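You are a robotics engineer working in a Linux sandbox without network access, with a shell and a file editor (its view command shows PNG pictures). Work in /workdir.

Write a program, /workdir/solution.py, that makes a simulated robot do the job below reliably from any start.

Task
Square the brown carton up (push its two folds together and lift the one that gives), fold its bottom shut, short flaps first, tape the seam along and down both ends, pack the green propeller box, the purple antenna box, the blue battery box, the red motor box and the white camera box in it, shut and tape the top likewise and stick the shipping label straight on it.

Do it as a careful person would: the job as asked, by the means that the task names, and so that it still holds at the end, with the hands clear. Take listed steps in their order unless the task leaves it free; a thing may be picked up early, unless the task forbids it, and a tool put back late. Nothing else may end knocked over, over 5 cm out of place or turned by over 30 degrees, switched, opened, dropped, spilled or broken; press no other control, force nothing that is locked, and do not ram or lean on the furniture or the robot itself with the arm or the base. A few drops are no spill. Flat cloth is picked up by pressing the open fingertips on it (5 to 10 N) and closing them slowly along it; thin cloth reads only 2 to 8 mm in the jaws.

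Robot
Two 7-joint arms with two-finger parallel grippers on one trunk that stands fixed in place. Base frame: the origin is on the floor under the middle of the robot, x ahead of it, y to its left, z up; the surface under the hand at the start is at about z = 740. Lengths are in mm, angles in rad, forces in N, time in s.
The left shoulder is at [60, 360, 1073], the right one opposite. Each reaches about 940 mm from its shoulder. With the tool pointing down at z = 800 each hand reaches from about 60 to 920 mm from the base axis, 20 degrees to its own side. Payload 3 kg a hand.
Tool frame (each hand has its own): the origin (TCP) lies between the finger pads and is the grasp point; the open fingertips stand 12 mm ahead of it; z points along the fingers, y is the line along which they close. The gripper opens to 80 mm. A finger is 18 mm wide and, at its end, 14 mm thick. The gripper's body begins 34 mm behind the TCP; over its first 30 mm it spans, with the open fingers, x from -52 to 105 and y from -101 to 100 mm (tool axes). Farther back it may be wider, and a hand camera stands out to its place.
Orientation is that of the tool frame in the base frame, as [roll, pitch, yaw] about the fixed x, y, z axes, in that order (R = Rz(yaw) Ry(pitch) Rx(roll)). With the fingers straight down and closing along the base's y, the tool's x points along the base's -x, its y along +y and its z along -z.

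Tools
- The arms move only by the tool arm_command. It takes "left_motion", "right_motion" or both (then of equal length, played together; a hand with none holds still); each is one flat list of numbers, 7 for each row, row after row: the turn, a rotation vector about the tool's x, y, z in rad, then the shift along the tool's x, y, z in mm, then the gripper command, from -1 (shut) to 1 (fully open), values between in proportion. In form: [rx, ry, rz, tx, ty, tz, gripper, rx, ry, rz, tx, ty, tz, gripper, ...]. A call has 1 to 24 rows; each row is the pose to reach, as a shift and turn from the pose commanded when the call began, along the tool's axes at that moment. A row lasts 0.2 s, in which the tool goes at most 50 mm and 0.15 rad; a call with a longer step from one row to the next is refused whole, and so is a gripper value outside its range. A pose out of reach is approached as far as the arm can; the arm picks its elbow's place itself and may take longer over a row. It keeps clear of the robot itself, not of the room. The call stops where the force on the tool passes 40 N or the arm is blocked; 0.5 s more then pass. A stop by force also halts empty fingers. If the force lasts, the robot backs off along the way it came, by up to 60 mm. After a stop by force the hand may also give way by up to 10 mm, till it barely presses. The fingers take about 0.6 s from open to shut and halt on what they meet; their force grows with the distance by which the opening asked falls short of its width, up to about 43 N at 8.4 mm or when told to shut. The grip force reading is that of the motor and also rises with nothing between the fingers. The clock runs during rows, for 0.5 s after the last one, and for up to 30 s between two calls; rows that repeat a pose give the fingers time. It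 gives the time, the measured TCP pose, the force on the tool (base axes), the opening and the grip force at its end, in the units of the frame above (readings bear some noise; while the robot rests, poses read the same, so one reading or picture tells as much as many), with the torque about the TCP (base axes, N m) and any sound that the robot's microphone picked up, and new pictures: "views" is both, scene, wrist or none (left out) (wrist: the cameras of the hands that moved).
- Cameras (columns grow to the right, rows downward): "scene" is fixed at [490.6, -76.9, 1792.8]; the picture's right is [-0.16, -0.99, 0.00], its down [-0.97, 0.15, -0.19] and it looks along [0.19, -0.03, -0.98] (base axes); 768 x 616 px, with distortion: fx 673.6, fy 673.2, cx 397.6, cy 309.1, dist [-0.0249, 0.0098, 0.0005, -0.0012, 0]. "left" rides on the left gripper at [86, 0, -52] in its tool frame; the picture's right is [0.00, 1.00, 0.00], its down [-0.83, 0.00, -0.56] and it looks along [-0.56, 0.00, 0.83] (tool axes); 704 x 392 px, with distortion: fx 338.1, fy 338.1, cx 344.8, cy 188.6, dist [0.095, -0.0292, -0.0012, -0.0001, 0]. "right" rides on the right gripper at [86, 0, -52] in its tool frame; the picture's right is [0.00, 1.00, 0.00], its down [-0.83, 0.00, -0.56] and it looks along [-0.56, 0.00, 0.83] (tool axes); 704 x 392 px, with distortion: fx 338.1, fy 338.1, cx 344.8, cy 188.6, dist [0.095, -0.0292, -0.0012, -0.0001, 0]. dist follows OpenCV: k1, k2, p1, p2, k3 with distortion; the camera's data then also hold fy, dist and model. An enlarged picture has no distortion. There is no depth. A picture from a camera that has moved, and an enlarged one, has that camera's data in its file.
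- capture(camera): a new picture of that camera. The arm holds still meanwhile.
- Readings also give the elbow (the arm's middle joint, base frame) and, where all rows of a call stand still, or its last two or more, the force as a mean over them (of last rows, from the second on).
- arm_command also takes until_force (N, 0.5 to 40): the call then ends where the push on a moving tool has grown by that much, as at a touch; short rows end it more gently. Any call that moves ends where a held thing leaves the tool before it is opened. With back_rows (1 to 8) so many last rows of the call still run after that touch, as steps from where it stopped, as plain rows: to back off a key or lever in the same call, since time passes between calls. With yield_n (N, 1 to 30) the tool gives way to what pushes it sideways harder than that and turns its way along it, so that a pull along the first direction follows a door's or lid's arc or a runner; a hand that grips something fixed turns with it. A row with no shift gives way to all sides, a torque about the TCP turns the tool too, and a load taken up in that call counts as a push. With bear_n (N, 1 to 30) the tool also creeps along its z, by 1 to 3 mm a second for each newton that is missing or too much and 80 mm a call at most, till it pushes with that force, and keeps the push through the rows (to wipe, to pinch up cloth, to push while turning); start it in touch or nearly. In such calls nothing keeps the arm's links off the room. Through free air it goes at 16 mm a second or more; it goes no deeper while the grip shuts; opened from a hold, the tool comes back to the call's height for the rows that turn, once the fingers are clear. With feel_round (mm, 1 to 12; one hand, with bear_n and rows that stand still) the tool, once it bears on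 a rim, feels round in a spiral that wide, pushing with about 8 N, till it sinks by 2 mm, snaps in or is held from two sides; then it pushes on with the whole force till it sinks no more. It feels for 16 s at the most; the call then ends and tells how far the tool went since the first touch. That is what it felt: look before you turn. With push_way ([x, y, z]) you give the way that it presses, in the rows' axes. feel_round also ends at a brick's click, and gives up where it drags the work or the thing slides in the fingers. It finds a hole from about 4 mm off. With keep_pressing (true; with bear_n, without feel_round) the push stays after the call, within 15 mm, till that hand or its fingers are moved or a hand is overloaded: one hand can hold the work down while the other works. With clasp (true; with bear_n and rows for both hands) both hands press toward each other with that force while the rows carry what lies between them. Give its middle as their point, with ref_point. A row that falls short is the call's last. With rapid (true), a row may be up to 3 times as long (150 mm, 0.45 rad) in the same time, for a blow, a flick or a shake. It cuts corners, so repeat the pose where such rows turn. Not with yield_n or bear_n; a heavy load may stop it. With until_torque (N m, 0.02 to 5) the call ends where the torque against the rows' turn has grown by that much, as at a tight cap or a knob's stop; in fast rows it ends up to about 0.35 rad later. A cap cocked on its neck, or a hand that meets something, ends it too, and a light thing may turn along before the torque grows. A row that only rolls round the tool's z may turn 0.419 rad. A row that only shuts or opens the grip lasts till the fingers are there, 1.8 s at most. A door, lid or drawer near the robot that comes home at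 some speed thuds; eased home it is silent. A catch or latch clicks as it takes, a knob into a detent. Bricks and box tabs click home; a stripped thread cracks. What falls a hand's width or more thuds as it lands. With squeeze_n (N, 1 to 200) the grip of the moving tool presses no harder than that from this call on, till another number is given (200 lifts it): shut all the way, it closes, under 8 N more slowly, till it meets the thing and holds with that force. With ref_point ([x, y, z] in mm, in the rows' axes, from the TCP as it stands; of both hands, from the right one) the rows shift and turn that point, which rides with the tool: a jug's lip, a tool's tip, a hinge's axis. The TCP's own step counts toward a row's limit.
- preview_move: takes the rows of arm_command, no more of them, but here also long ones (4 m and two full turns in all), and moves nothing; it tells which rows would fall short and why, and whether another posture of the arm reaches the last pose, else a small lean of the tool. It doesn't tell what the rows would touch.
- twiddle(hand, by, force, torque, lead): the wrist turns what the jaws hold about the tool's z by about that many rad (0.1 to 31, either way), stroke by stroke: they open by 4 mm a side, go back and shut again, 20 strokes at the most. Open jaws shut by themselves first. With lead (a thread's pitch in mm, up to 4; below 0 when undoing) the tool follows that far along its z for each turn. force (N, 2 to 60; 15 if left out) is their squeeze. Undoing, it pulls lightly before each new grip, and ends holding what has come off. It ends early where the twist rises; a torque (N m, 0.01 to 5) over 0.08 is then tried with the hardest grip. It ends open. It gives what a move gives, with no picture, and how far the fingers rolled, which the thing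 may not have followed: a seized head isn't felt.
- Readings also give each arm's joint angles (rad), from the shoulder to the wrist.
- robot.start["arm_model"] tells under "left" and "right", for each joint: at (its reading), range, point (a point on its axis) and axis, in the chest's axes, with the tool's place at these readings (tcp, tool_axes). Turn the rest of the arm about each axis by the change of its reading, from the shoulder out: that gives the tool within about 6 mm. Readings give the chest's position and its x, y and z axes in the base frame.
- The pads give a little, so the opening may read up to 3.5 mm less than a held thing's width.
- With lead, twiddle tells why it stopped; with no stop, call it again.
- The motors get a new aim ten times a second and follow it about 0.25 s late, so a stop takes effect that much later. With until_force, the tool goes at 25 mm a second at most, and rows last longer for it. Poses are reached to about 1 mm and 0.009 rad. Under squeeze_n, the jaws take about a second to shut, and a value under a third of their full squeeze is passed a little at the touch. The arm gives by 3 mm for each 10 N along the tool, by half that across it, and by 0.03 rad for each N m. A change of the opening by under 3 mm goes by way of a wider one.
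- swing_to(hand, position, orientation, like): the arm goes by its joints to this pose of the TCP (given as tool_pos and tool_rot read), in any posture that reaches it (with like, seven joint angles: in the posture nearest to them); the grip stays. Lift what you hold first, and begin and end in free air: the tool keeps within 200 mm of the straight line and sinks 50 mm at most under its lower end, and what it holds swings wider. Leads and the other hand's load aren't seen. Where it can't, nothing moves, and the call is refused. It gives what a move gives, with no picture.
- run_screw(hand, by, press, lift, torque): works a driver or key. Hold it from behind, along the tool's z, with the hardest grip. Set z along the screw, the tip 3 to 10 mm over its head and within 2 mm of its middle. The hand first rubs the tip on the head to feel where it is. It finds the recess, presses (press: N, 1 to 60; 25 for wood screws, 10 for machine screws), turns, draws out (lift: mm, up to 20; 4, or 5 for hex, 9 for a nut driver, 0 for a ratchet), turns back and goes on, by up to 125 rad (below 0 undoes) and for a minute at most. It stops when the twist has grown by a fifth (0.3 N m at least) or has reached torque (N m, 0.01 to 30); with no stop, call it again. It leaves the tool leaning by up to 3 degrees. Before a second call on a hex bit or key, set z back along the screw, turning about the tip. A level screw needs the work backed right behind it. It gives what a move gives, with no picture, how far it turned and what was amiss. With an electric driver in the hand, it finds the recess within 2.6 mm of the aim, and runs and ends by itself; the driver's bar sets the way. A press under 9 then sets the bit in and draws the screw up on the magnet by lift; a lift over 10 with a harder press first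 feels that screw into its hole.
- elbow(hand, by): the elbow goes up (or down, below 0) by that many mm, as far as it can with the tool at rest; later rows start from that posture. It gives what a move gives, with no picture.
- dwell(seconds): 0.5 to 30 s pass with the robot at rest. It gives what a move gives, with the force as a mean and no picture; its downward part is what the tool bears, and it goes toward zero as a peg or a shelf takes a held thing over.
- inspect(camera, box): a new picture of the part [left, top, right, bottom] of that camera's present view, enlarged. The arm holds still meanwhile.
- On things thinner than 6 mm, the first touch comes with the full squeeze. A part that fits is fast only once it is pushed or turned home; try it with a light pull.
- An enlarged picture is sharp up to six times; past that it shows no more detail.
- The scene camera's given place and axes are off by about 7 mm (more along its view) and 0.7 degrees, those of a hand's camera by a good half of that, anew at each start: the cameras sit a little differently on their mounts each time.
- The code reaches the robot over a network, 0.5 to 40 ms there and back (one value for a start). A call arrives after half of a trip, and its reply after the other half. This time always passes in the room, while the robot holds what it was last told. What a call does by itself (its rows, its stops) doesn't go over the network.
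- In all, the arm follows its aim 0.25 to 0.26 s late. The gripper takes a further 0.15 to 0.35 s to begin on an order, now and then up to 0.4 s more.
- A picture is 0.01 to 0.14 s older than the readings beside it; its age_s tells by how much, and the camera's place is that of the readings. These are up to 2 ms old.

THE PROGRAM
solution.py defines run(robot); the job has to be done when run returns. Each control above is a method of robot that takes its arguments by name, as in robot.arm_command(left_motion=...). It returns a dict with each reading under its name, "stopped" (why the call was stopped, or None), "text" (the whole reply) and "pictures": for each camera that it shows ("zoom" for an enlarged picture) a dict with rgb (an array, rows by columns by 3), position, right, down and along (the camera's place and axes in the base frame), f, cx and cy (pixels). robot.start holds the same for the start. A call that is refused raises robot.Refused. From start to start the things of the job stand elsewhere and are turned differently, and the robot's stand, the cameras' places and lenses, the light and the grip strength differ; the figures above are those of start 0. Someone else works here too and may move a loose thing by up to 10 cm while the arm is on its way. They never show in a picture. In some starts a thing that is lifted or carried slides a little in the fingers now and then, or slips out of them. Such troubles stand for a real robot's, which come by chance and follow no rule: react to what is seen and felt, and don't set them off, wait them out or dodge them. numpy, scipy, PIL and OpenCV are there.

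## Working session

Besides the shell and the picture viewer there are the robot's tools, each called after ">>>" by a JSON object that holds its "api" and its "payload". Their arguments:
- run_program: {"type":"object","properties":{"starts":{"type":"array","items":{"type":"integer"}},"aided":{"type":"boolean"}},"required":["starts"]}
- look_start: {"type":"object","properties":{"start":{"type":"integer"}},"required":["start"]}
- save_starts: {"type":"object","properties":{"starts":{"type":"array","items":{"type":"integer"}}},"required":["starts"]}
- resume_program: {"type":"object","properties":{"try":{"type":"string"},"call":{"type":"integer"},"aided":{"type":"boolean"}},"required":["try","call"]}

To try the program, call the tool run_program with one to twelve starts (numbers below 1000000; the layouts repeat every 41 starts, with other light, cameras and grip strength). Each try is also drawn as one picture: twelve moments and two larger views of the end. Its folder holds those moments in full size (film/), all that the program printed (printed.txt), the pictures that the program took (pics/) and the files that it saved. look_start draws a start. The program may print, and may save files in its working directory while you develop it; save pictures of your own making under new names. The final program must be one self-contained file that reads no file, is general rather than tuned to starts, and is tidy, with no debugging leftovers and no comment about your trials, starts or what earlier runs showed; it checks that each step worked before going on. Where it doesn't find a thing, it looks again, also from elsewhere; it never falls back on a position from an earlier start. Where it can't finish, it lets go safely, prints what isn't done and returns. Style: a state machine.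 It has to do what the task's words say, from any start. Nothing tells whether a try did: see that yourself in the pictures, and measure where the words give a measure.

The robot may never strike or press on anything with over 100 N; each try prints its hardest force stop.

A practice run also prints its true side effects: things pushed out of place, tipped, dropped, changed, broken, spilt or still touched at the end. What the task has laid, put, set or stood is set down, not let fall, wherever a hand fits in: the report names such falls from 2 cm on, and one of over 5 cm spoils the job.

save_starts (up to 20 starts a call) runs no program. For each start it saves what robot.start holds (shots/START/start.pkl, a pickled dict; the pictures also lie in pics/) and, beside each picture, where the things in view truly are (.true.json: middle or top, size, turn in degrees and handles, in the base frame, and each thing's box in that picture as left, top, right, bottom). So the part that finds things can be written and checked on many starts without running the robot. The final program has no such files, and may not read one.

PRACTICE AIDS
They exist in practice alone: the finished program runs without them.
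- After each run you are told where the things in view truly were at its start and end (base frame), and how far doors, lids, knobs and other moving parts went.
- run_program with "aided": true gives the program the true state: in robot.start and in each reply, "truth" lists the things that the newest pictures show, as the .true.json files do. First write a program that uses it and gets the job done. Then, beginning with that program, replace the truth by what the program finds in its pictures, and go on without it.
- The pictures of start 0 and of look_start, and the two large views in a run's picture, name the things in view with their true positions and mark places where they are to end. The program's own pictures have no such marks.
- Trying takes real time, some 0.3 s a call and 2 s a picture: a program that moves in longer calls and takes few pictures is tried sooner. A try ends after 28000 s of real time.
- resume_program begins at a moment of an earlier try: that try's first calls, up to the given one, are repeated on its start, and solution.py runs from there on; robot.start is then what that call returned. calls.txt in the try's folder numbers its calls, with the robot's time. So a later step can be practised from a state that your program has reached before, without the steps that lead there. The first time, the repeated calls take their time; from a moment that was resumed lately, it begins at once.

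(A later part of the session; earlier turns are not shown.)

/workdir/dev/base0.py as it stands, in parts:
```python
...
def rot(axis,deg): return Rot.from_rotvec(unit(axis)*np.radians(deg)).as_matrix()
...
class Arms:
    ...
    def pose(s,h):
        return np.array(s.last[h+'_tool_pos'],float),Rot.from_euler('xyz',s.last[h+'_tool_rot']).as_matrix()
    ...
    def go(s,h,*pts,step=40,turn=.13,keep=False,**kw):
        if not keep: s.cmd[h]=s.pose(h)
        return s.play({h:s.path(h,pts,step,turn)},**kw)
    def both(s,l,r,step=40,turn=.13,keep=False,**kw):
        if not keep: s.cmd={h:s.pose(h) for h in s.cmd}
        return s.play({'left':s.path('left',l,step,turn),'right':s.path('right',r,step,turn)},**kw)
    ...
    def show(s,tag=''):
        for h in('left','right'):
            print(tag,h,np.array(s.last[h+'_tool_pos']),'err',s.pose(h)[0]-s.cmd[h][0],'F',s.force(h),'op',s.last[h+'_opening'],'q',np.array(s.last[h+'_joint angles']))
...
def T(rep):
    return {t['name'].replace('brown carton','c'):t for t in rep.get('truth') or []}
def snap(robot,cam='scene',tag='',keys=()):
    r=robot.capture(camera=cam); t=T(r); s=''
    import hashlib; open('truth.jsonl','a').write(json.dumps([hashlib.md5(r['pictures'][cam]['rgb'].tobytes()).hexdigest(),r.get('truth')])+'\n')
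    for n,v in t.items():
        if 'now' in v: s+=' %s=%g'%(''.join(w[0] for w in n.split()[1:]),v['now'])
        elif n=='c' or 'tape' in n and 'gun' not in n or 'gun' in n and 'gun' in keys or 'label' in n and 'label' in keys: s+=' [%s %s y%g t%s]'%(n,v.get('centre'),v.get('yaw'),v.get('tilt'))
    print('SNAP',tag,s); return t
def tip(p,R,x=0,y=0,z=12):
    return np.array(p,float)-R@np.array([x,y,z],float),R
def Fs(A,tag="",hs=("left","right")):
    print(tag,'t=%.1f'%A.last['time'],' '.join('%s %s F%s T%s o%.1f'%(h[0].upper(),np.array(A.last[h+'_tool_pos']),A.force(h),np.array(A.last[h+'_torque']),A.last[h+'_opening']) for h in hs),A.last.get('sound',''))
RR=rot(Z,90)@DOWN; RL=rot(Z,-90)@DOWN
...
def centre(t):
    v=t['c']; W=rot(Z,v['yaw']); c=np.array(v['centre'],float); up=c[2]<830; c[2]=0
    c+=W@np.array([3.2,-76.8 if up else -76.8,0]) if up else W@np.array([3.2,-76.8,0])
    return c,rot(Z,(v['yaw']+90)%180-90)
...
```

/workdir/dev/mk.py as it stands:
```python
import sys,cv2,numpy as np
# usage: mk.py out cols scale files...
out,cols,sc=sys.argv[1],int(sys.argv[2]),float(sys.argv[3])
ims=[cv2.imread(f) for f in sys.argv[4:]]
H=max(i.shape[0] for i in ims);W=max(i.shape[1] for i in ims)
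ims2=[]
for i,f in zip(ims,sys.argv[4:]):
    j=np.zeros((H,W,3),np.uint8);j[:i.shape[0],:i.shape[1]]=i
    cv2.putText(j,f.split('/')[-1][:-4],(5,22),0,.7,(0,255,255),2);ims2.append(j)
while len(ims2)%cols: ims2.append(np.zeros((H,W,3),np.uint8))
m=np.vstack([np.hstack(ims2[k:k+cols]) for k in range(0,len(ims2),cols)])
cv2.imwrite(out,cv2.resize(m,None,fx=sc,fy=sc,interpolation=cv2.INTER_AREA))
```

View /workdir/dev/v.png

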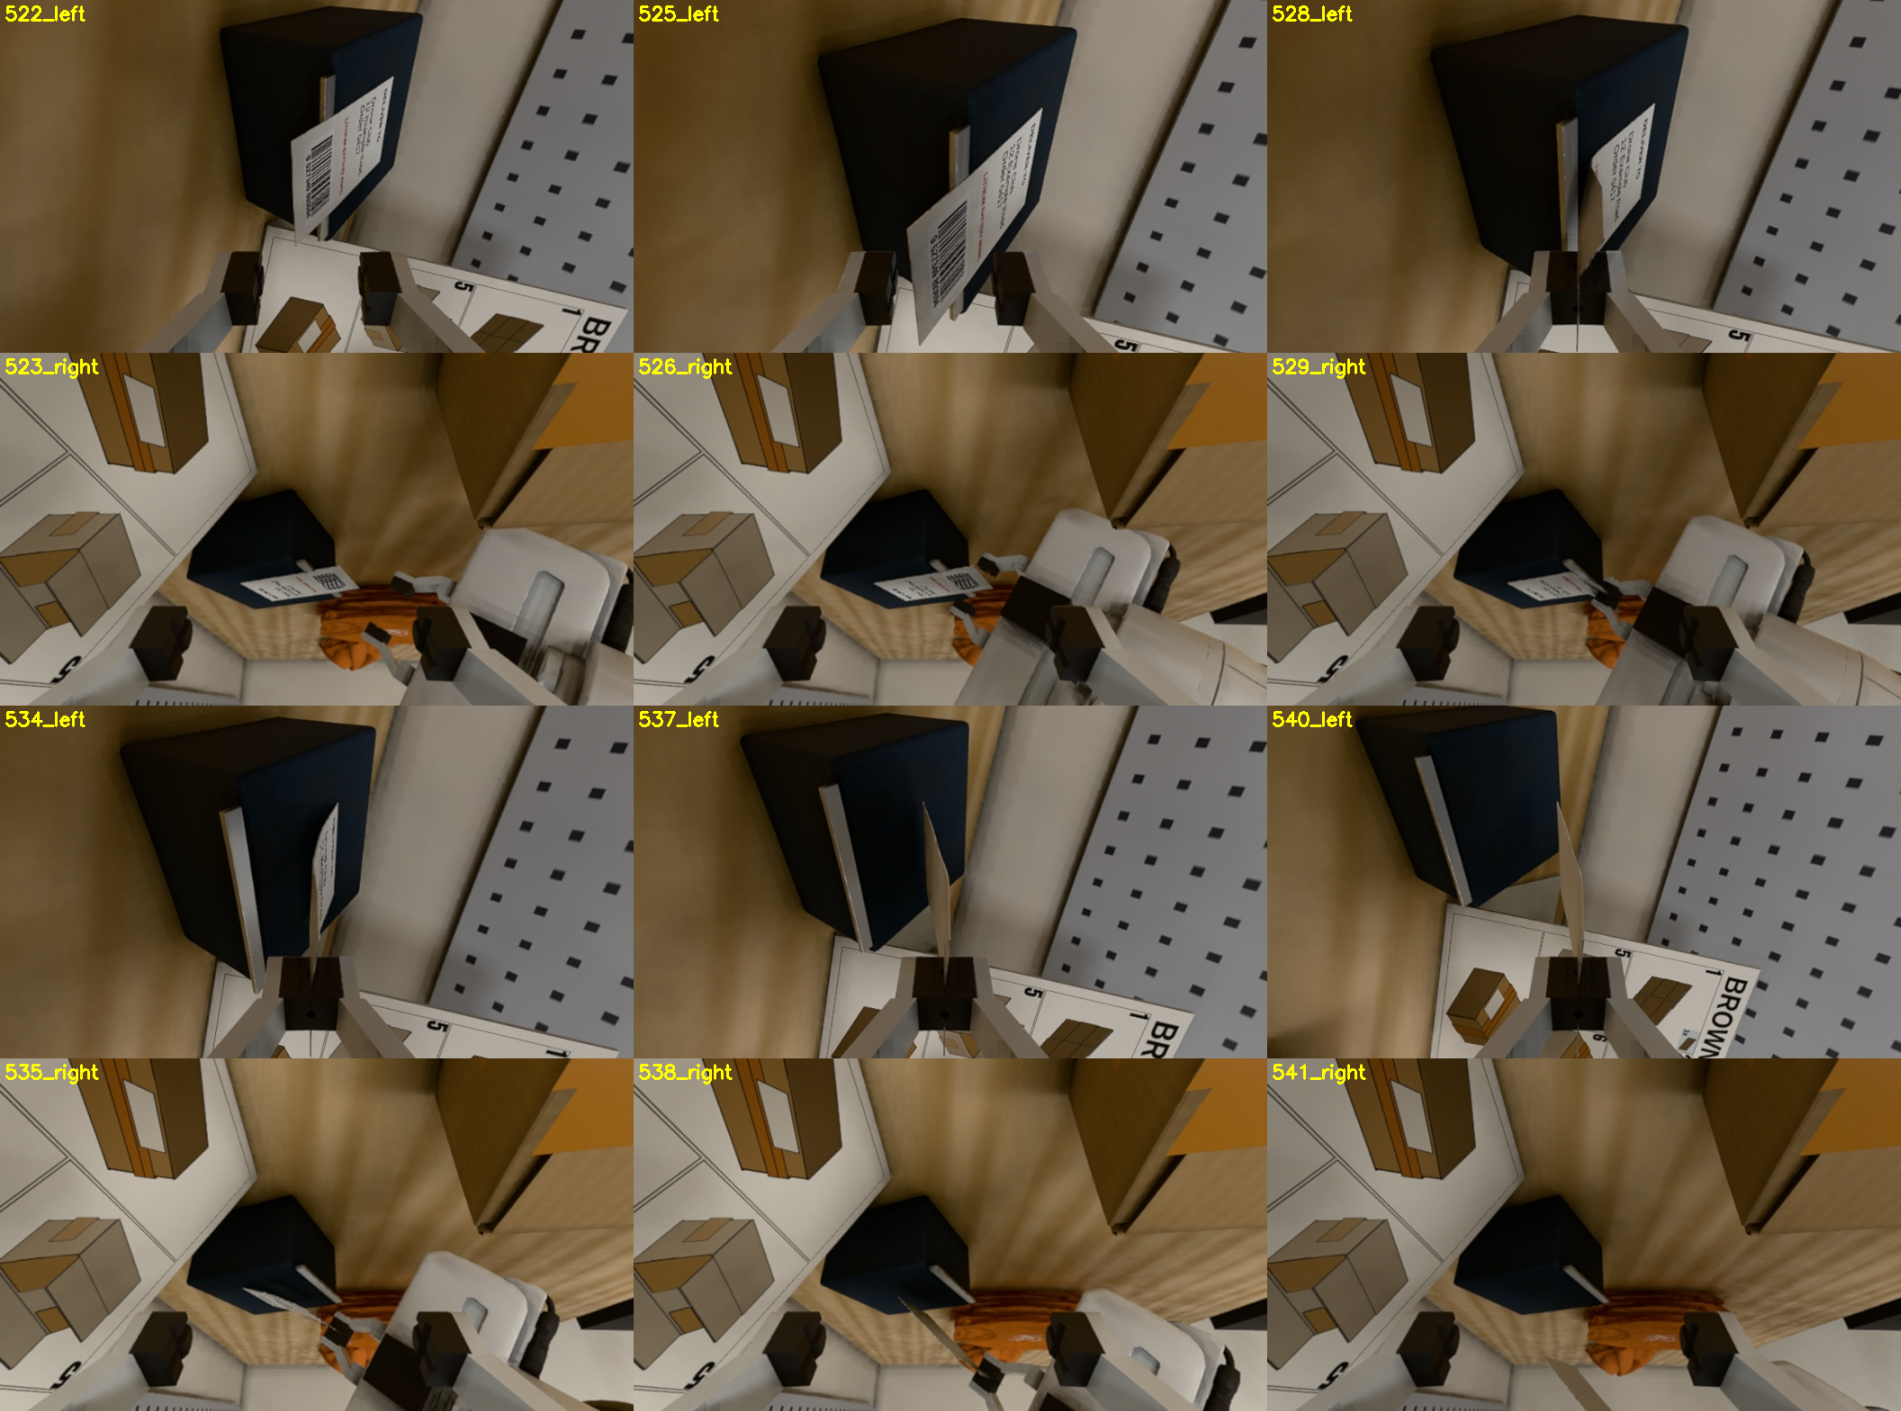

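```bash
cd /workdir; cat > dev/e24.py <<'EOF'
def lab(t,c,W): print('   ',[((W.T@(v['centre']-c)).round().tolist(),v['yaw'],v['tilt'],v['foot_top_z']) for n,v in t.items() if 'label' in n and 'feeder' not in n])
def run(robot):
    A=Arms(robot); A.grip['left']=-1
    c,W=centre(snap(robot)); c[2]=845; b=48
    R=W@rot(Y,b-90)@RL
    def P(back,h,op=0): return tip(c+W@[50-back,38,h],R)+(op,)
    def S(tag):
        Fs(A,tag,['left']); lab(T(robot.capture(camera='left')),c,W); robot.capture(camera='right')
    A.go('right',([770,-130,1060],None)); A.go('right',(c+W@[20,-150,200],W@rot(X,25)@RR)); A.go('right',(c+W@[20,-110,60],W@rot(X,25)@RR))
    A.go('left',(A.pose('left')[0]+[0,0,60],None),P(50,150)); A.go('left',P(50,85)); S('over')
    A.go('left',P(50,69),step=5,keep=True); S('touch')
    A.go('left',P(60,58),P(69,44),keep=True,step=5); S('half')
    A.go('left',P(76,30),P(80,21),P(82,15),keep=True,step=5); S('flat')
    A.go('left',*[P(82,17,10)]*4,keep=True); S('open')
    A.go('left',P(92,17,10),keep=True,step=3); S('back')
    A.go('left',P(115,20,10),keep=True,step=3); S('back')
    A.go('left',P(125,60,10),P(125,150,10),keep=True); S('up')
    robot.capture(camera='scene')
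EOF
cat dev/base0.py dev/e24.py > solution.py
```

```text
(no output)
```

>>> {"api": "resume_program", "payload": {"try": "runs/043_start21", "call": 477, "aided": true}}

```text
start 21: the program ran to its end; ended at 747 s after 30 calls; force stops 0; side effects: green propeller box was let fall 2 cm into its place; red motor box was let fall 2 cm into its place; picture: runs/044_start21/film.png
truly, at the start (base frame, mm): brown carton middle [638.0, -160.0, 742.0], turned -90.0 degrees; green propeller box middle [617.0, 77.0, 752.0], turned 122.0 degrees; brown carton inside top [593.0, -160.0, 818.0], turned -90.0 degrees; purple antenna box middle [625.0, 169.0, 753.0], turned 80.0 degrees; blue battery box middle [382.0, 27.0, 756.0], turned -137.0 degrees; red motor box middle [518.0, 18.0, 757.0], turned -85.0 degrees; white camera box middle [620.0, -10.0, 756.0], turned -17.0 degrees; shipping label middle [775.0, 52.0, 815.0], turned -67.0 degrees; brown carton back wall middle [639.0, -310.0, 751.0], turned to 178.0 degrees (shut 90.0, open 0.0); brown carton back bottom flap middle [550.0, -310.0, 751.0], turned to 0.0 degrees (shut 90.0, open 0.0); brown carton back top flap middle [728.0, -309.0, 751.0], turned to 0.0 degrees (shut 90.0, open 0.0); folded orange t-shirt middle [635.0, 353.0, 792.0], turned -90.0 degrees; brown carton front bottom flap middle [549.0, -160.0, 742.0], turned to 0.0 degrees (shut 90.0, open 0.0); brown carton left wall middle [638.0, -130.0, 748.0], turned to 2.0 degrees (shut 90.0, open 0.0); red tape gun middle [625.0, -505.0, 769.0], turned 19.0 degrees; brown carton left bottom flap middle [553.0, -130.0, 748.0], turned to 0.0 degrees (shut 90.0, open 0.0)
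truly, at the end (base frame, mm): brown carton middle [577.0, -126.0, 792.0], turned 8.0 degrees; shipping label middle [587.0, -165.0, 845.0], turned -82.0 degrees; brown carton back top flap middle [598.0, -239.0, 843.0], turned to 90.1 degrees (shut 90.0, open 0.0); brown carton back wall middle [603.0, -277.0, 792.0], turned to 92.4 degrees (shut 90.0, open 0.0); brown carton right top flap middle [659.0, -194.0, 839.0], turned to 89.9 degrees (shut 90.0, open 0.0); brown carton left top flap middle [522.0, -209.0, 839.0], turned to 89.9 degrees (shut 90.0, open 0.0); brown carton front top flap middle [582.0, -164.0, 843.0], turned to 90.2 degrees (shut 90.0, open 0.0); brown carton right wall middle [696.0, -188.0, 792.0], turned to 87.6 degrees (shut 90.0, open 0.0); brown carton back bottom flap middle [598.0, -239.0, 742.0], turned to 90.0 degrees (shut 90.0, open 0.0); brown carton left wall middle [484.0, -216.0, 792.0], turned to 87.6 degrees (shut 90.0, open 0.0); brown carton left bottom flap middle [522.0, -209.0, 745.0], turned to 89.7 degrees (shut 90.0, open 0.0); red tape gun middle [626.0, -506.0, 769.0], turned 19.0 degrees; carton leaflet middle [913.0, -243.0, 873.0], turned -88.0 degrees; label feeder middle [805.0, 65.0, 777.0], turned -67.0 degrees
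truly, parts that move: brown carton back wall turns from 90 (shut) to 0 (open) degrees: 178 at the start, 92.4 to 178 on the way, 92.4 at the end; brown carton back bottom flap turns from 90 (shut) to 0 (open) degrees: 0 at the start, 0 to 90 on the way, 90 at the end; brown carton back top flap turns from 90 (shut) to 0 (open) degrees: 0 at the start, 0 to 90.2 on the way, 90.1 at the end; brown carton front bottom flap turns from 90 (shut) to 0 (open) degrees: 0 at the start, 0 to 0 on the way, 0 at the end; brown carton left wall turns from 90 (shut) to 0 (open) degrees: 2 at the start, 2 to 87.6 on the way, 87.6 at the end; brown carton left bottom flap turns from 90 (shut) to 0 (open) degrees: 0 at the start, 0 to 89.7 on the way, 89.7 at the end; brown carton front top flap turns from 90 (shut) to 0 (open) degrees: 90.3 at the start, 90.2 to 90.3 on the way, 90.2 at the end; brown carton right top flap turns from 90 (shut) to 0 (open) degrees: 90 at the start, 89.9 to 90 on the way, 89.9 at the end
SNAP   [c [581.0, -126.0, 792.0] y8 t90] rtf=90 rw=87.6 ftf=90.3 btf=90.2 bw=92.4 bbf=90 ltf=90 lw=87.6
over t=734.1 L [ 582.7 -166.1  940.1] F[ 0.6 -0.3  0.9] T[-0.03  0.04 -0.02] o0.6 
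    [([21.0, 35.0, 57.0], -81.0, 55, [861.0, 942.0])]
touch t=735.6 L [ 582.1 -165.7  923.4] F[ 0.1 -0.8  1.1] T[-0.01 -0.03 -0.03] o0.6 
    [([21.0, 36.0, 40.0], -81.0, 55, [845.0, 926.0])]
half t=737.6 L [ 564.3 -168.1  900. ] F[0.2 0.2 0.2] T[0.01 0.01 0.  ] o0.6 
    [([13.0, 36.0, 28.0], -81.0, 34, [844.0, 902.0])]
flat t=739.8 L [ 549.5 -169.1  871.2] F[-0.3  0.   0.8] T[0.01 0.01 0.04] o0.6 
    [([2.0, 37.0, 14.0], -81.0, 2, [844.0, 873.0])]
open t=741.3 L [ 549.2 -168.9  872.7] F[ 0.  -0.3 -0.2] T[-0.02  0.02  0.  ] o10.2 
    [([1.0, 37.0, 14.0], -82.0, 6, [845.0, 873.0])]
back t=742.7 L [ 540.4 -171.3  873.3] F[ 0.3 -0.2  0.6] T[-0.01  0.04  0.02] o10.2 
    [([-2.0, 37.0, 11.0], -81.0, 13, [844.0, 867.0])]
back t=744.9 L [ 517.7 -175.4  874.8] F[ 0.3 -0.5 -0.1] T[ 0.   -0.01  0.  ] o10.2 
    [([-3.0, 37.0, 0.0], -82.0, 0, [845.0, 845.0])]
up t=746.6 L [ 507.8 -174.4 1006.4] F[0.3 0.7 0.9] T[0. 0. 0.] o10.2 
    [([-3.0, 37.0, 0.0], -82.0, 0, [845.0, 845.0])]
```

```bash
cd /workdir; python3 dev/mk.py dev/v.png 3 0.9 $(ls runs/044_start21/pics/*right.png | sed -n '2p;4p;5p;6p;7p') $(ls runs/044_start21/pics/*left.png | sed -n '8p')
```

```text
(no output)
```

View /workdir/dev/v.png

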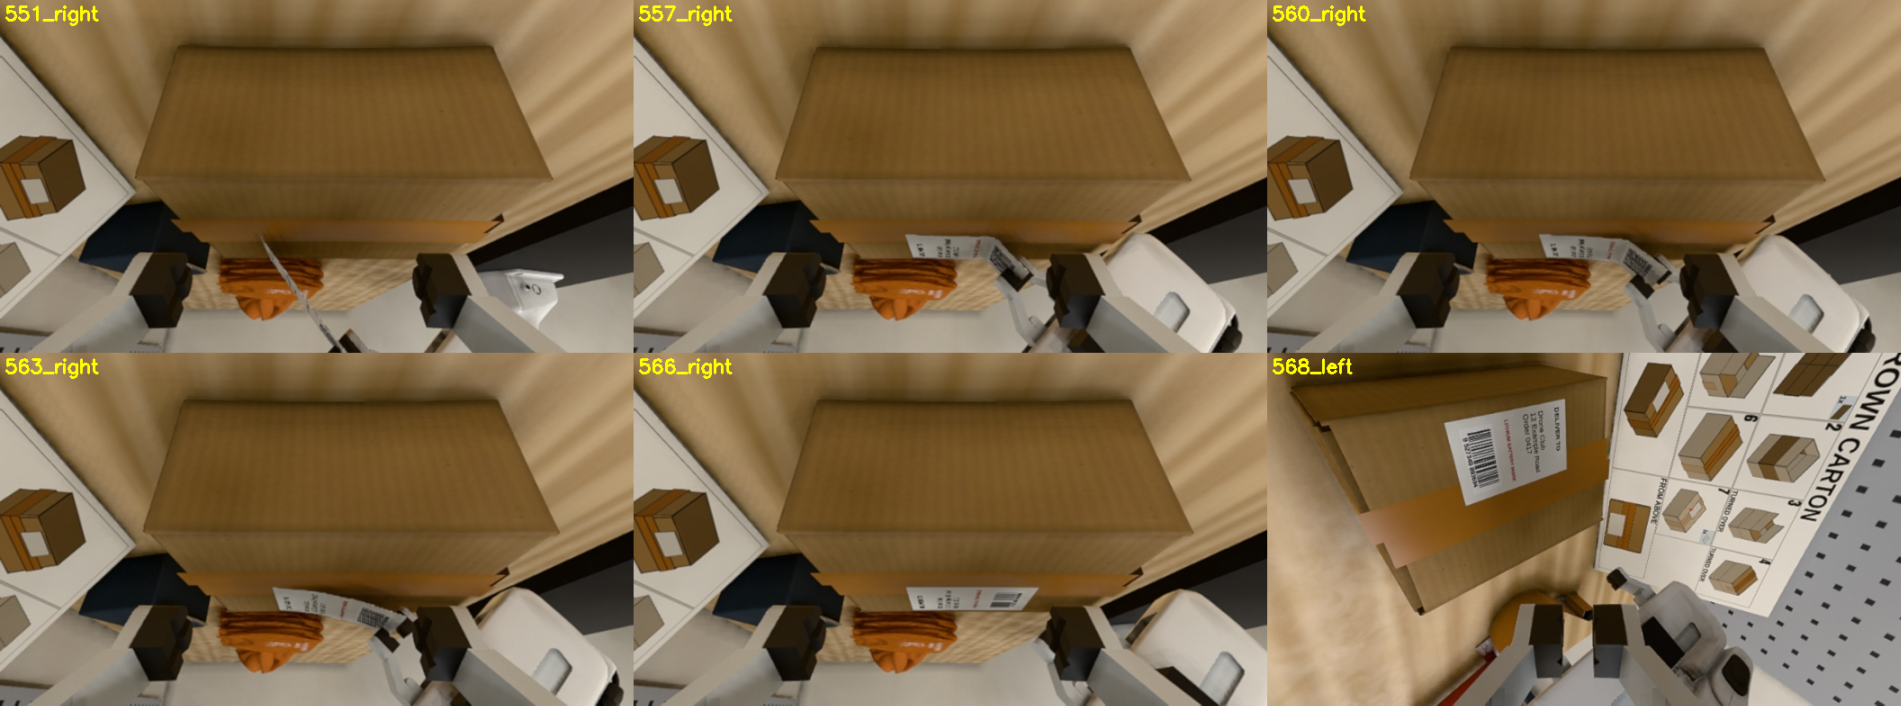

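```bash
cd /workdir; python3 dev/mk.py dev/v.png 5 0.5 $(for s in 1 2 3 4 5 6 7 8 9 10 11 12 13 14 15 16 17 18 19 20; do ls shots/$s/pics/*scene.png; done); python3 dev/mk.py dev/v2.png 4 0.65 $(for s in 1 2 3 4 5 6 7 8 ; do ls shots/$s/pics/*left.png shots/$s/pics/*right.png; done)
```

```text
(no output)
```

View /workdir/dev/v.png

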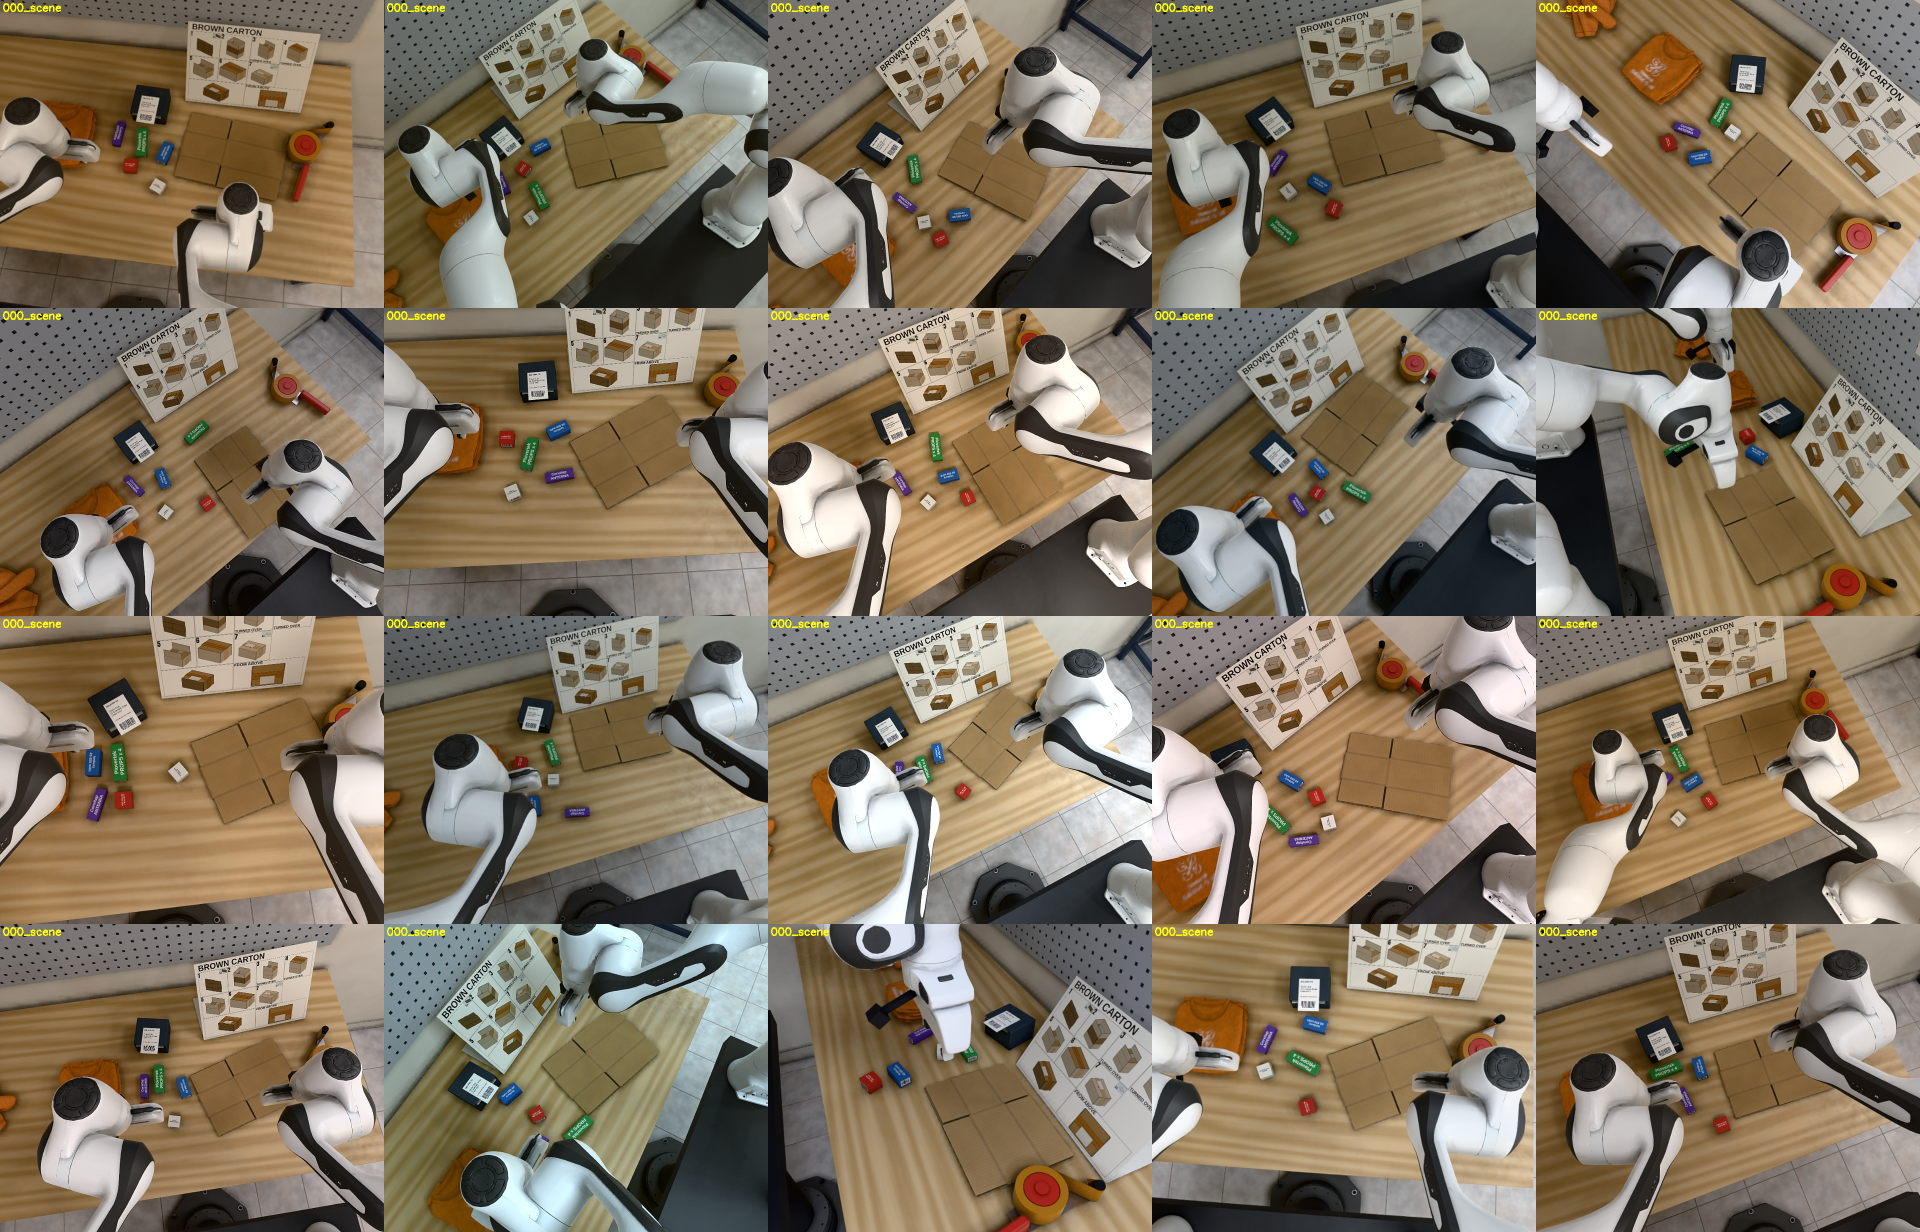

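View /workdir/dev/v2.png

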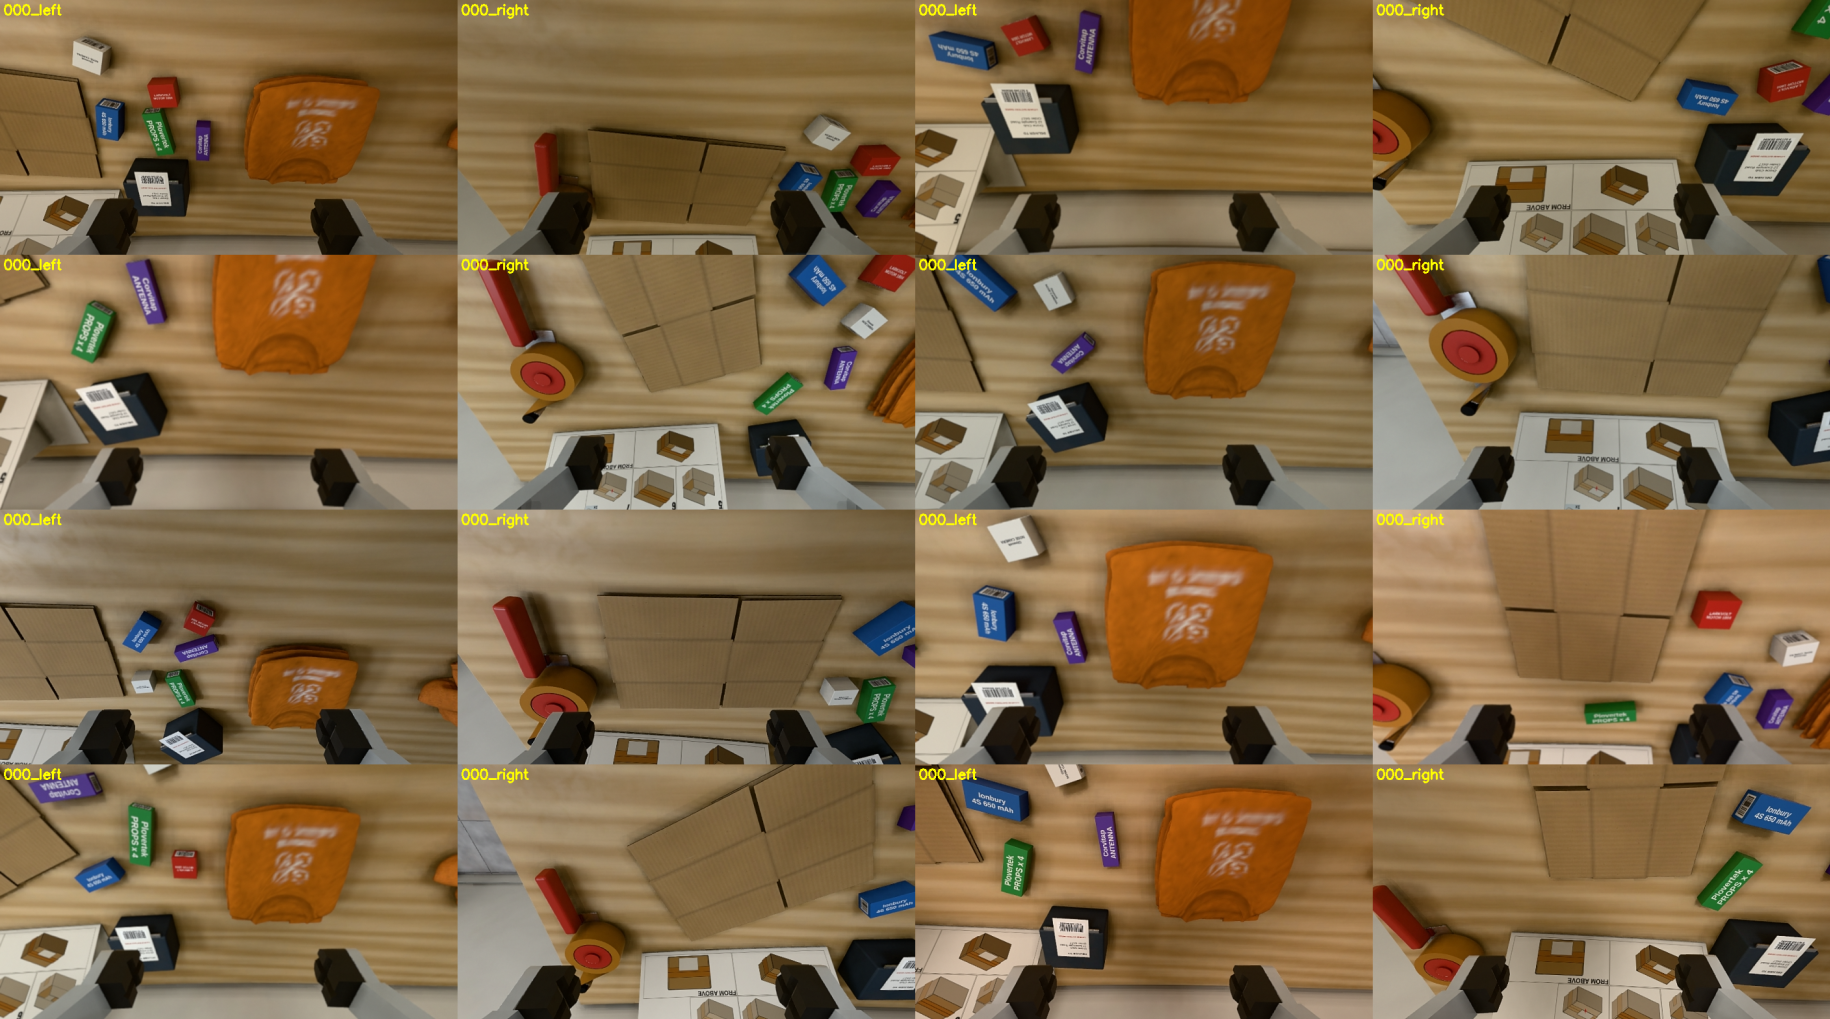

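```bash
cd /workdir; cat > dev/e25.py <<'EOF'
def run(robot):
    A=Arms(robot)
    l=A.pose('left')[0]; r=A.pose('right')[0]
    A.both([(np.r_[l[:2],max(l[2],1080)],None),([540,400,1130],rot(X,8)@RL,80)],[(np.r_[r[:2],max(r[2],1080)],None),([540,-590,1130],rot(X,-8)@RR,80)],step=48,turn=.145)
    A.show()
    out={}
    for cam in ('scene','left','right'):
        r=robot.capture(camera=cam); out[cam]=(r['pictures'][cam],r.get('truth'))
    A.both([([540,130,1130],rot(X,8)@RL,80)],[([540,-330,1130],rot(X,-8)@RR,80)],step=48,turn=.145)
    A.show()
    for cam in ('left','right'):
        r=robot.capture(camera=cam); out[cam+'2']=(r['pictures'][cam],r.get('truth'))
    pickle.dump(out,open('survey.pkl','wb'))
EOF
cat dev/base0.py dev/e25.py > solution.py
```

```text
(no output)
```

>>> {"api": "run_program", "payload": {"starts": [0,1,2,3,4,5,6,7,8,9,10,11], "aided": true}}

```text
start 0: the program ran to its end; ended at 6 s after 7 calls; force stops 0; side effects: none; picture: runs/045_start0/film.png
truly, at the start (base frame, mm): brown carton middle [650.0, -162.0, 742.0], turned -128.0 degrees; green propeller box middle [511.0, 104.0, 752.0], turned -103.0 degrees; brown carton inside top [615.0, -135.0, 818.0], turned -128.0 degrees; purple antenna box middle [674.0, 130.0, 753.0], turned -96.0 degrees; blue battery box middle [669.0, 35.0, 756.0], turned 96.0 degrees; red motor box middle [537.0, 28.0, 757.0], turned -108.0 degrees; white camera box middle [785.0, 22.0, 756.0], turned -177.0 degrees; shipping label middle [879.0, 70.0, 815.0], turned -98.0 degrees; brown carton back wall middle [559.0, -281.0, 751.0], turned to 178.0 degrees (shut 90.0, open 0.0); brown carton back bottom flap middle [488.0, -226.0, 751.0], turned to 0.0 degrees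 (shut 90.0, open 0.0); brown carton back top flap middle [629.0, -335.0, 751.0], turned to 0.0 degrees (shut 90.0, open 0.0); brown carton front bottom flap middle [580.0, -108.0, 742.0], turned to 0.0 degrees (shut 90.0, open 0.0); brown carton left wall middle [669.0, -138.0, 748.0], turned to 2.0 degrees (shut 90.0, open 0.0); brown carton left bottom flap middle [601.0, -86.0, 748.0], turned to 0.0 degrees (shut 90.0, open 0.0); brown carton front top flap middle [721.0, -216.0, 742.0], turned to 0.0 degrees (shut 90.0, open 0.0); brown carton left top flap middle [736.0, -190.0, 748.0], turned to 0.0 degrees (shut 90.0, open 0.0)
truly, at the end (base frame, mm): brown carton middle [650.0, -162.0, 742.0], turned -128.0 degrees; green propeller box middle [511.0, 104.0, 752.0], turned -103.0 degrees; brown carton inside top [615.0, -135.0, 818.0], turned -128.0 degrees; purple antenna box middle [674.0, 130.0, 753.0], turned -96.0 degrees; blue battery box middle [669.0, 35.0, 756.0], turned 96.0 degrees; red motor box middle [537.0, 28.0, 757.0], turned -108.0 degrees; white camera box middle [785.0, 22.0, 756.0], turned -177.0 degrees; shipping label middle [879.0, 70.0, 815.0], turned -98.0 degrees; brown carton back wall middle [559.0, -281.0, 751.0], turned to 178.0 degrees (shut 90.0, open 0.0); brown carton back top flap middle [629.0, -335.0, 751.0], turned to 0.0 degrees (shut 90.0, open 0.0); brown carton back bottom flap middle [488.0, -226.0, 751.0], turned to 0.0 degrees (shut 90.0, open 0.0); brown carton front top flap middle [721.0, -216.0, 742.0], turned to 0.0 degrees (shut 90.0, open 0.0); brown carton left bottom flap middle [601.0, -86.0, 748.0], turned to 0.0 degrees (shut 90.0, open 0.0); brown carton left wall middle [669.0, -138.0, 748.0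], turned to 2.0 degrees (shut 90.0, open 0.0); brown carton front bottom flap middle [580.0, -108.0, 742.0], turned to 0.0 degrees (shut 90.0, open 0.0); folded orange t-shirt middle [735.0, 353.0, 792.0], turned -90.0 degrees
truly, parts that move: brown carton back wall turns from 90 (shut) to 0 (open) degrees: 178 at the start, 178 to 178 on the way, 178 at the end; brown carton back bottom flap turns from 90 (shut) to 0 (open) degrees: 0 at the start, 0 to 0 on the way, 0 at the end; brown carton back top flap turns from 90 (shut) to 0 (open) degrees: 0 at the start, 0 to 0 on the way, 0 at the end; brown carton front bottom flap turns from 90 (shut) to 0 (open) degrees: 0 at the start, 0 to 0 on the way, 0 at the end; brown carton left wall turns from 90 (shut) to 0 (open) degrees: 2 at the start, 2 to 2 on the way, 2 at the end; brown carton left bottom flap turns from 90 (shut) to 0 (open) degrees: 0 at the start, 0 to 0 on the way, 0 at the end; brown carton front top flap turns from 90 (shut) to 0 (open) degrees: 0 at the start, 0 to 0 on the way, 0 at the end; brown carton left top flap turns from 90 (shut) to 0 (open) degrees: 0 at the start, 0 to 0 on the way, 0 at the end
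 left [ 539.8  401.1 1128.5] err [-0.2  1.1 -1.5] F [0.4 0.5 0.6] op 79.9 q [ 0.19 -0.25 -0.21  2.19 -0.2   1.19 -1.51]
 right [ 538.2 -591.2 1130.5] err [-1.8 -1.2  0.5] F [ 0.1 -0.8 -0.5] op 80.0 q [-0.02 -0.13 -0.37  2.07 -0.19  1.15 -1.89]
 left [ 543.   128.8 1129.2] err [ 3.  -1.2 -0.8] F [-0.5  0.3 -0.7] op 79.9 q [ 0.4  -0.03  0.09  1.94 -0.12  1.3  -1.04]
 right [ 541.7 -327.7 1129.5] err [ 1.7  2.3 -0.5] F [-0.1 -0.1  0.7] op 80.0 q [ 0.18 -0.23 -0.06  2.17 -0.16  1.22 -1.39]

start 1: the program ran to its end; ended at 6 s after 7 calls; force stops 0; side effects: none; picture: runs/045_start1/film.png
truly, at the start (base frame, mm): brown carton middle [740.0, -272.0, 742.0], turned -98.0 degrees; green propeller box middle [738.0, -28.0, 752.0], turned -83.0 degrees; brown carton inside top [696.0, -266.0, 818.0], turned -98.0 degrees; purple antenna box middle [760.0, 58.0, 753.0], turned 87.0 degrees; blue battery box middle [705.0, -115.0, 756.0], turned -105.0 degrees; red motor box middle [645.0, -3.0, 757.0], turned 93.0 degrees; white camera box middle [583.0, -107.0, 756.0], turned -114.0 degrees; shipping label middle [837.0, -40.0, 815.0], turned -93.0 degrees; brown carton back bottom flap middle [632.0, -409.0, 751.0], turned to 0.0 degrees (shut 90.0, open 0.0); brown carton right bottom flap middle [632.0, -439.0, 744.0], turned to -0.0 degrees (shut 90.0, open 0.0); brown carton front bottom flap middle [652.0, -260.0, 742.0], turned to 0.0 degrees (shut 90.0, open 0.0); folded orange t-shirt middle [735.0, 253.0, 792.0], turned -90.0 degrees; brown carton left bottom flap middle [660.0, -231.0, 748.0], turned to 0.0 degrees (shut 90.0, open 0.0); folded orange t-shirt middle [735.0, 248.0, 771.0], turned -89.0 degrees; brown carton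 back wall middle [720.0, -421.0, 751.0], turned to 178.0 degrees (shut 90.0, open 0.0); folded orange t-shirt middle [735.0, 254.0, 750.0], turned -91.0 degrees
truly, at the end (base frame, mm): brown carton middle [740.0, -272.0, 742.0], turned -98.0 degrees; green propeller box middle [738.0, -28.0, 752.0], turned -83.0 degrees; brown carton inside top [696.0, -266.0, 818.0], turned -98.0 degrees; purple antenna box middle [760.0, 58.0, 753.0], turned 87.0 degrees; blue battery box middle [705.0, -115.0, 756.0], turned -105.0 degrees; red motor box middle [645.0, -3.0, 757.0], turned 93.0 degrees; white camera box middle [583.0, -107.0, 756.0], turned -114.0 degrees; shipping label middle [837.0, -40.0, 815.0], turned -93.0 degrees; brown carton back bottom flap middle [632.0, -409.0, 751.0], turned to 0.0 degrees (shut 90.0, open 0.0); brown carton front bottom flap middle [652.0, -260.0, 742.0], turned to 0.0 degrees (shut 90.0, open 0.0); folded orange t-shirt middle [735.0, 253.0, 792.0], turned -90.0 degrees; brown carton left bottom flap middle [660.0, -231.0, 748.0], turned to 0.0 degrees (shut 90.0, open 0.0); folded orange t-shirt middle [735.0, 248.0, 771.0], turned -89.0 degrees; brown carton back wall middle [720.0, -421.0, 751.0], turned to 178.0 degrees (shut 90.0, open 0.0); brown carton left wall middle [744.0, -243.0, 748.0], turned to 2.0 degrees (shut 90.0, open 0.0); folded orange t-shirt middle [735.0, 254.0, 750.0], turned -91.0 degrees
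truly, parts that move: brown carton back bottom flap turns from 90 (shut) to 0 (open) degrees: 0 at the start, 0 to 0 on the way, 0 at the end; brown carton right bottom flap turns from 90 (shut) to 0 (open) degrees: -0 at the start, -0 to -0 on the way, -0 at the end; brown carton front bottom flap turns from 90 (shut) to 0 (open) degrees: 0 at the start, 0 to 0 on the way, 0 at the end; brown carton left bottom flap turns from 90 (shut) to 0 (open) degrees: 0 at the start, 0 to 0 on the way, 0 at the end; brown carton back wall turns from 90 (shut) to 0 (open) degrees: 178 at the start, 178 to 178 on the way, 178 at the end; brown carton right wall turns from 90 (shut) to 0 (open) degrees: 2 at the start, 2 to 2 on the way, 2 at the end; brown carton left wall turns from 90 (shut) to 0 (open) degrees: 2 at the start, 2 to 2 on the way, 2 at the end
 left [ 541.9  400.4 1131.7] err [1.9 0.4 1.7] F [1.  0.6 0.5] op 79.8 q [ 0.2  -0.24 -0.22  2.18 -0.2   1.21 -1.51]
 right [ 540.5 -590.8 1130.6] err [ 0.5 -0.8  0.6] F [-0.3  0.1 -0.4] op 80.0 q [ 0.03 -0.13 -0.42  2.06 -0.2   1.15 -1.89]
 left [ 534.9  131.1 1128.6] err [-5.1  1.1 -1.4] F [-0.4 -0.5  0.1] op 79.8 q [ 0.41 -0.06  0.08  1.98 -0.13  1.29 -1.04]
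 right [ 543.1 -330.1 1128.9] err [ 3.1 -0.1 -1.1] F [-0.2  0.   0.3] op 80.0 q [ 0.22 -0.22 -0.1   2.17 -0.17  1.22 -1.39]

start 2: the program ran to its end; ended at 5 s after 7 calls; force stops 0; side effects: none; picture: runs/045_start2/film.png
truly, at the start (base frame, mm): brown carton middle [524.0, -166.0, 742.0], turned -117.0 degrees; green propeller box middle [529.0, 105.0, 752.0], turned -103.0 degrees; brown carton inside top [485.0, -146.0, 818.0], turned -117.0 degrees; purple antenna box middle [655.0, 175.0, 753.0], turned 75.0 degrees; blue battery box middle [669.0, -17.0, 756.0], turned 168.0 degrees; red motor box middle [644.0, 85.0, 757.0], turned -74.0 degrees; white camera box middle [483.0, 177.0, 756.0], turned 177.0 degrees; shipping label middle [748.0, 70.0, 815.0], turned -90.0 degrees; brown carton left top flap middle [614.0, -178.0, 748.0], turned to 0.0 degrees (shut 90.0, open 0.0); brown carton front top flap middle [603.0, -206.0, 742.0], turned to 0.0 degrees (shut 90.0, open 0.0); brown carton left wall middle [538.0, -139.0, 748.0], turned to 2.0 degrees (shut 90.0, open 0.0); folded orange t-shirt middle [635.0, 353.0, 792.0], turned -90.0 degrees; brown carton back top flap middle [535.0, -340.0, 751.0], turned to 0.0 degrees (shut 90.0, open 0.0); brown carton left bottom flap middle [462.0, -100.0, 748.0], turned to 0.0 degrees (shut 90.0, open 0.0); folded orange t-shirt middle [635.0, 348.0, 771.0], turned -89.0 degrees; brown carton back wall middle [456.0, -299.0, 751.0], turned to 178.0 degrees (shut 90.0, open 0.0)
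truly, at the end (base frame, mm): brown carton middle [524.0, -166.0, 742.0], turned -117.0 degrees; green propeller box middle [529.0, 105.0, 752.0], turned -103.0 degrees; brown carton inside top [485.0, -146.0, 818.0], turned -117.0 degrees; purple antenna box middle [655.0, 175.0, 753.0], turned 75.0 degrees; blue battery box middle [669.0, -17.0, 756.0], turned 168.0 degrees; red motor box middle [644.0, 85.0, 757.0], turned -74.0 degrees; white camera box middle [483.0, 177.0, 756.0], turned 177.0 degrees; shipping label middle [748.0, 70.0, 815.0], turned -90.0 degrees; brown carton back top flap middle [535.0, -340.0, 751.0], turned to 0.0 degrees (shut 90.0, open 0.0); brown carton back wall middle [456.0, -299.0, 751.0], turned to 178.0 degrees (shut 90.0, open 0.0); brown carton front top flap middle [603.0, -206.0, 742.0], turned to 0.0 degrees (shut 90.0, open 0.0); brown carton left top flap middle [614.0, -178.0, 748.0], turned to 0.0 degrees (shut 90.0, open 0.0); folded orange t-shirt middle [635.0, 353.0, 792.0], turned -90.0 degrees; brown carton back bottom flap middle [377.0, -259.0, 751.0], turned to 0.0 degrees (shut 90.0, open 0.0); brown carton left wall middle [538.0, -139.0, 748.0], turned to 2.0 degrees (shut 90.0, open 0.0); folded orange t-shirt middle [635.0, 348.0, 771.0], turned -89.0 degrees
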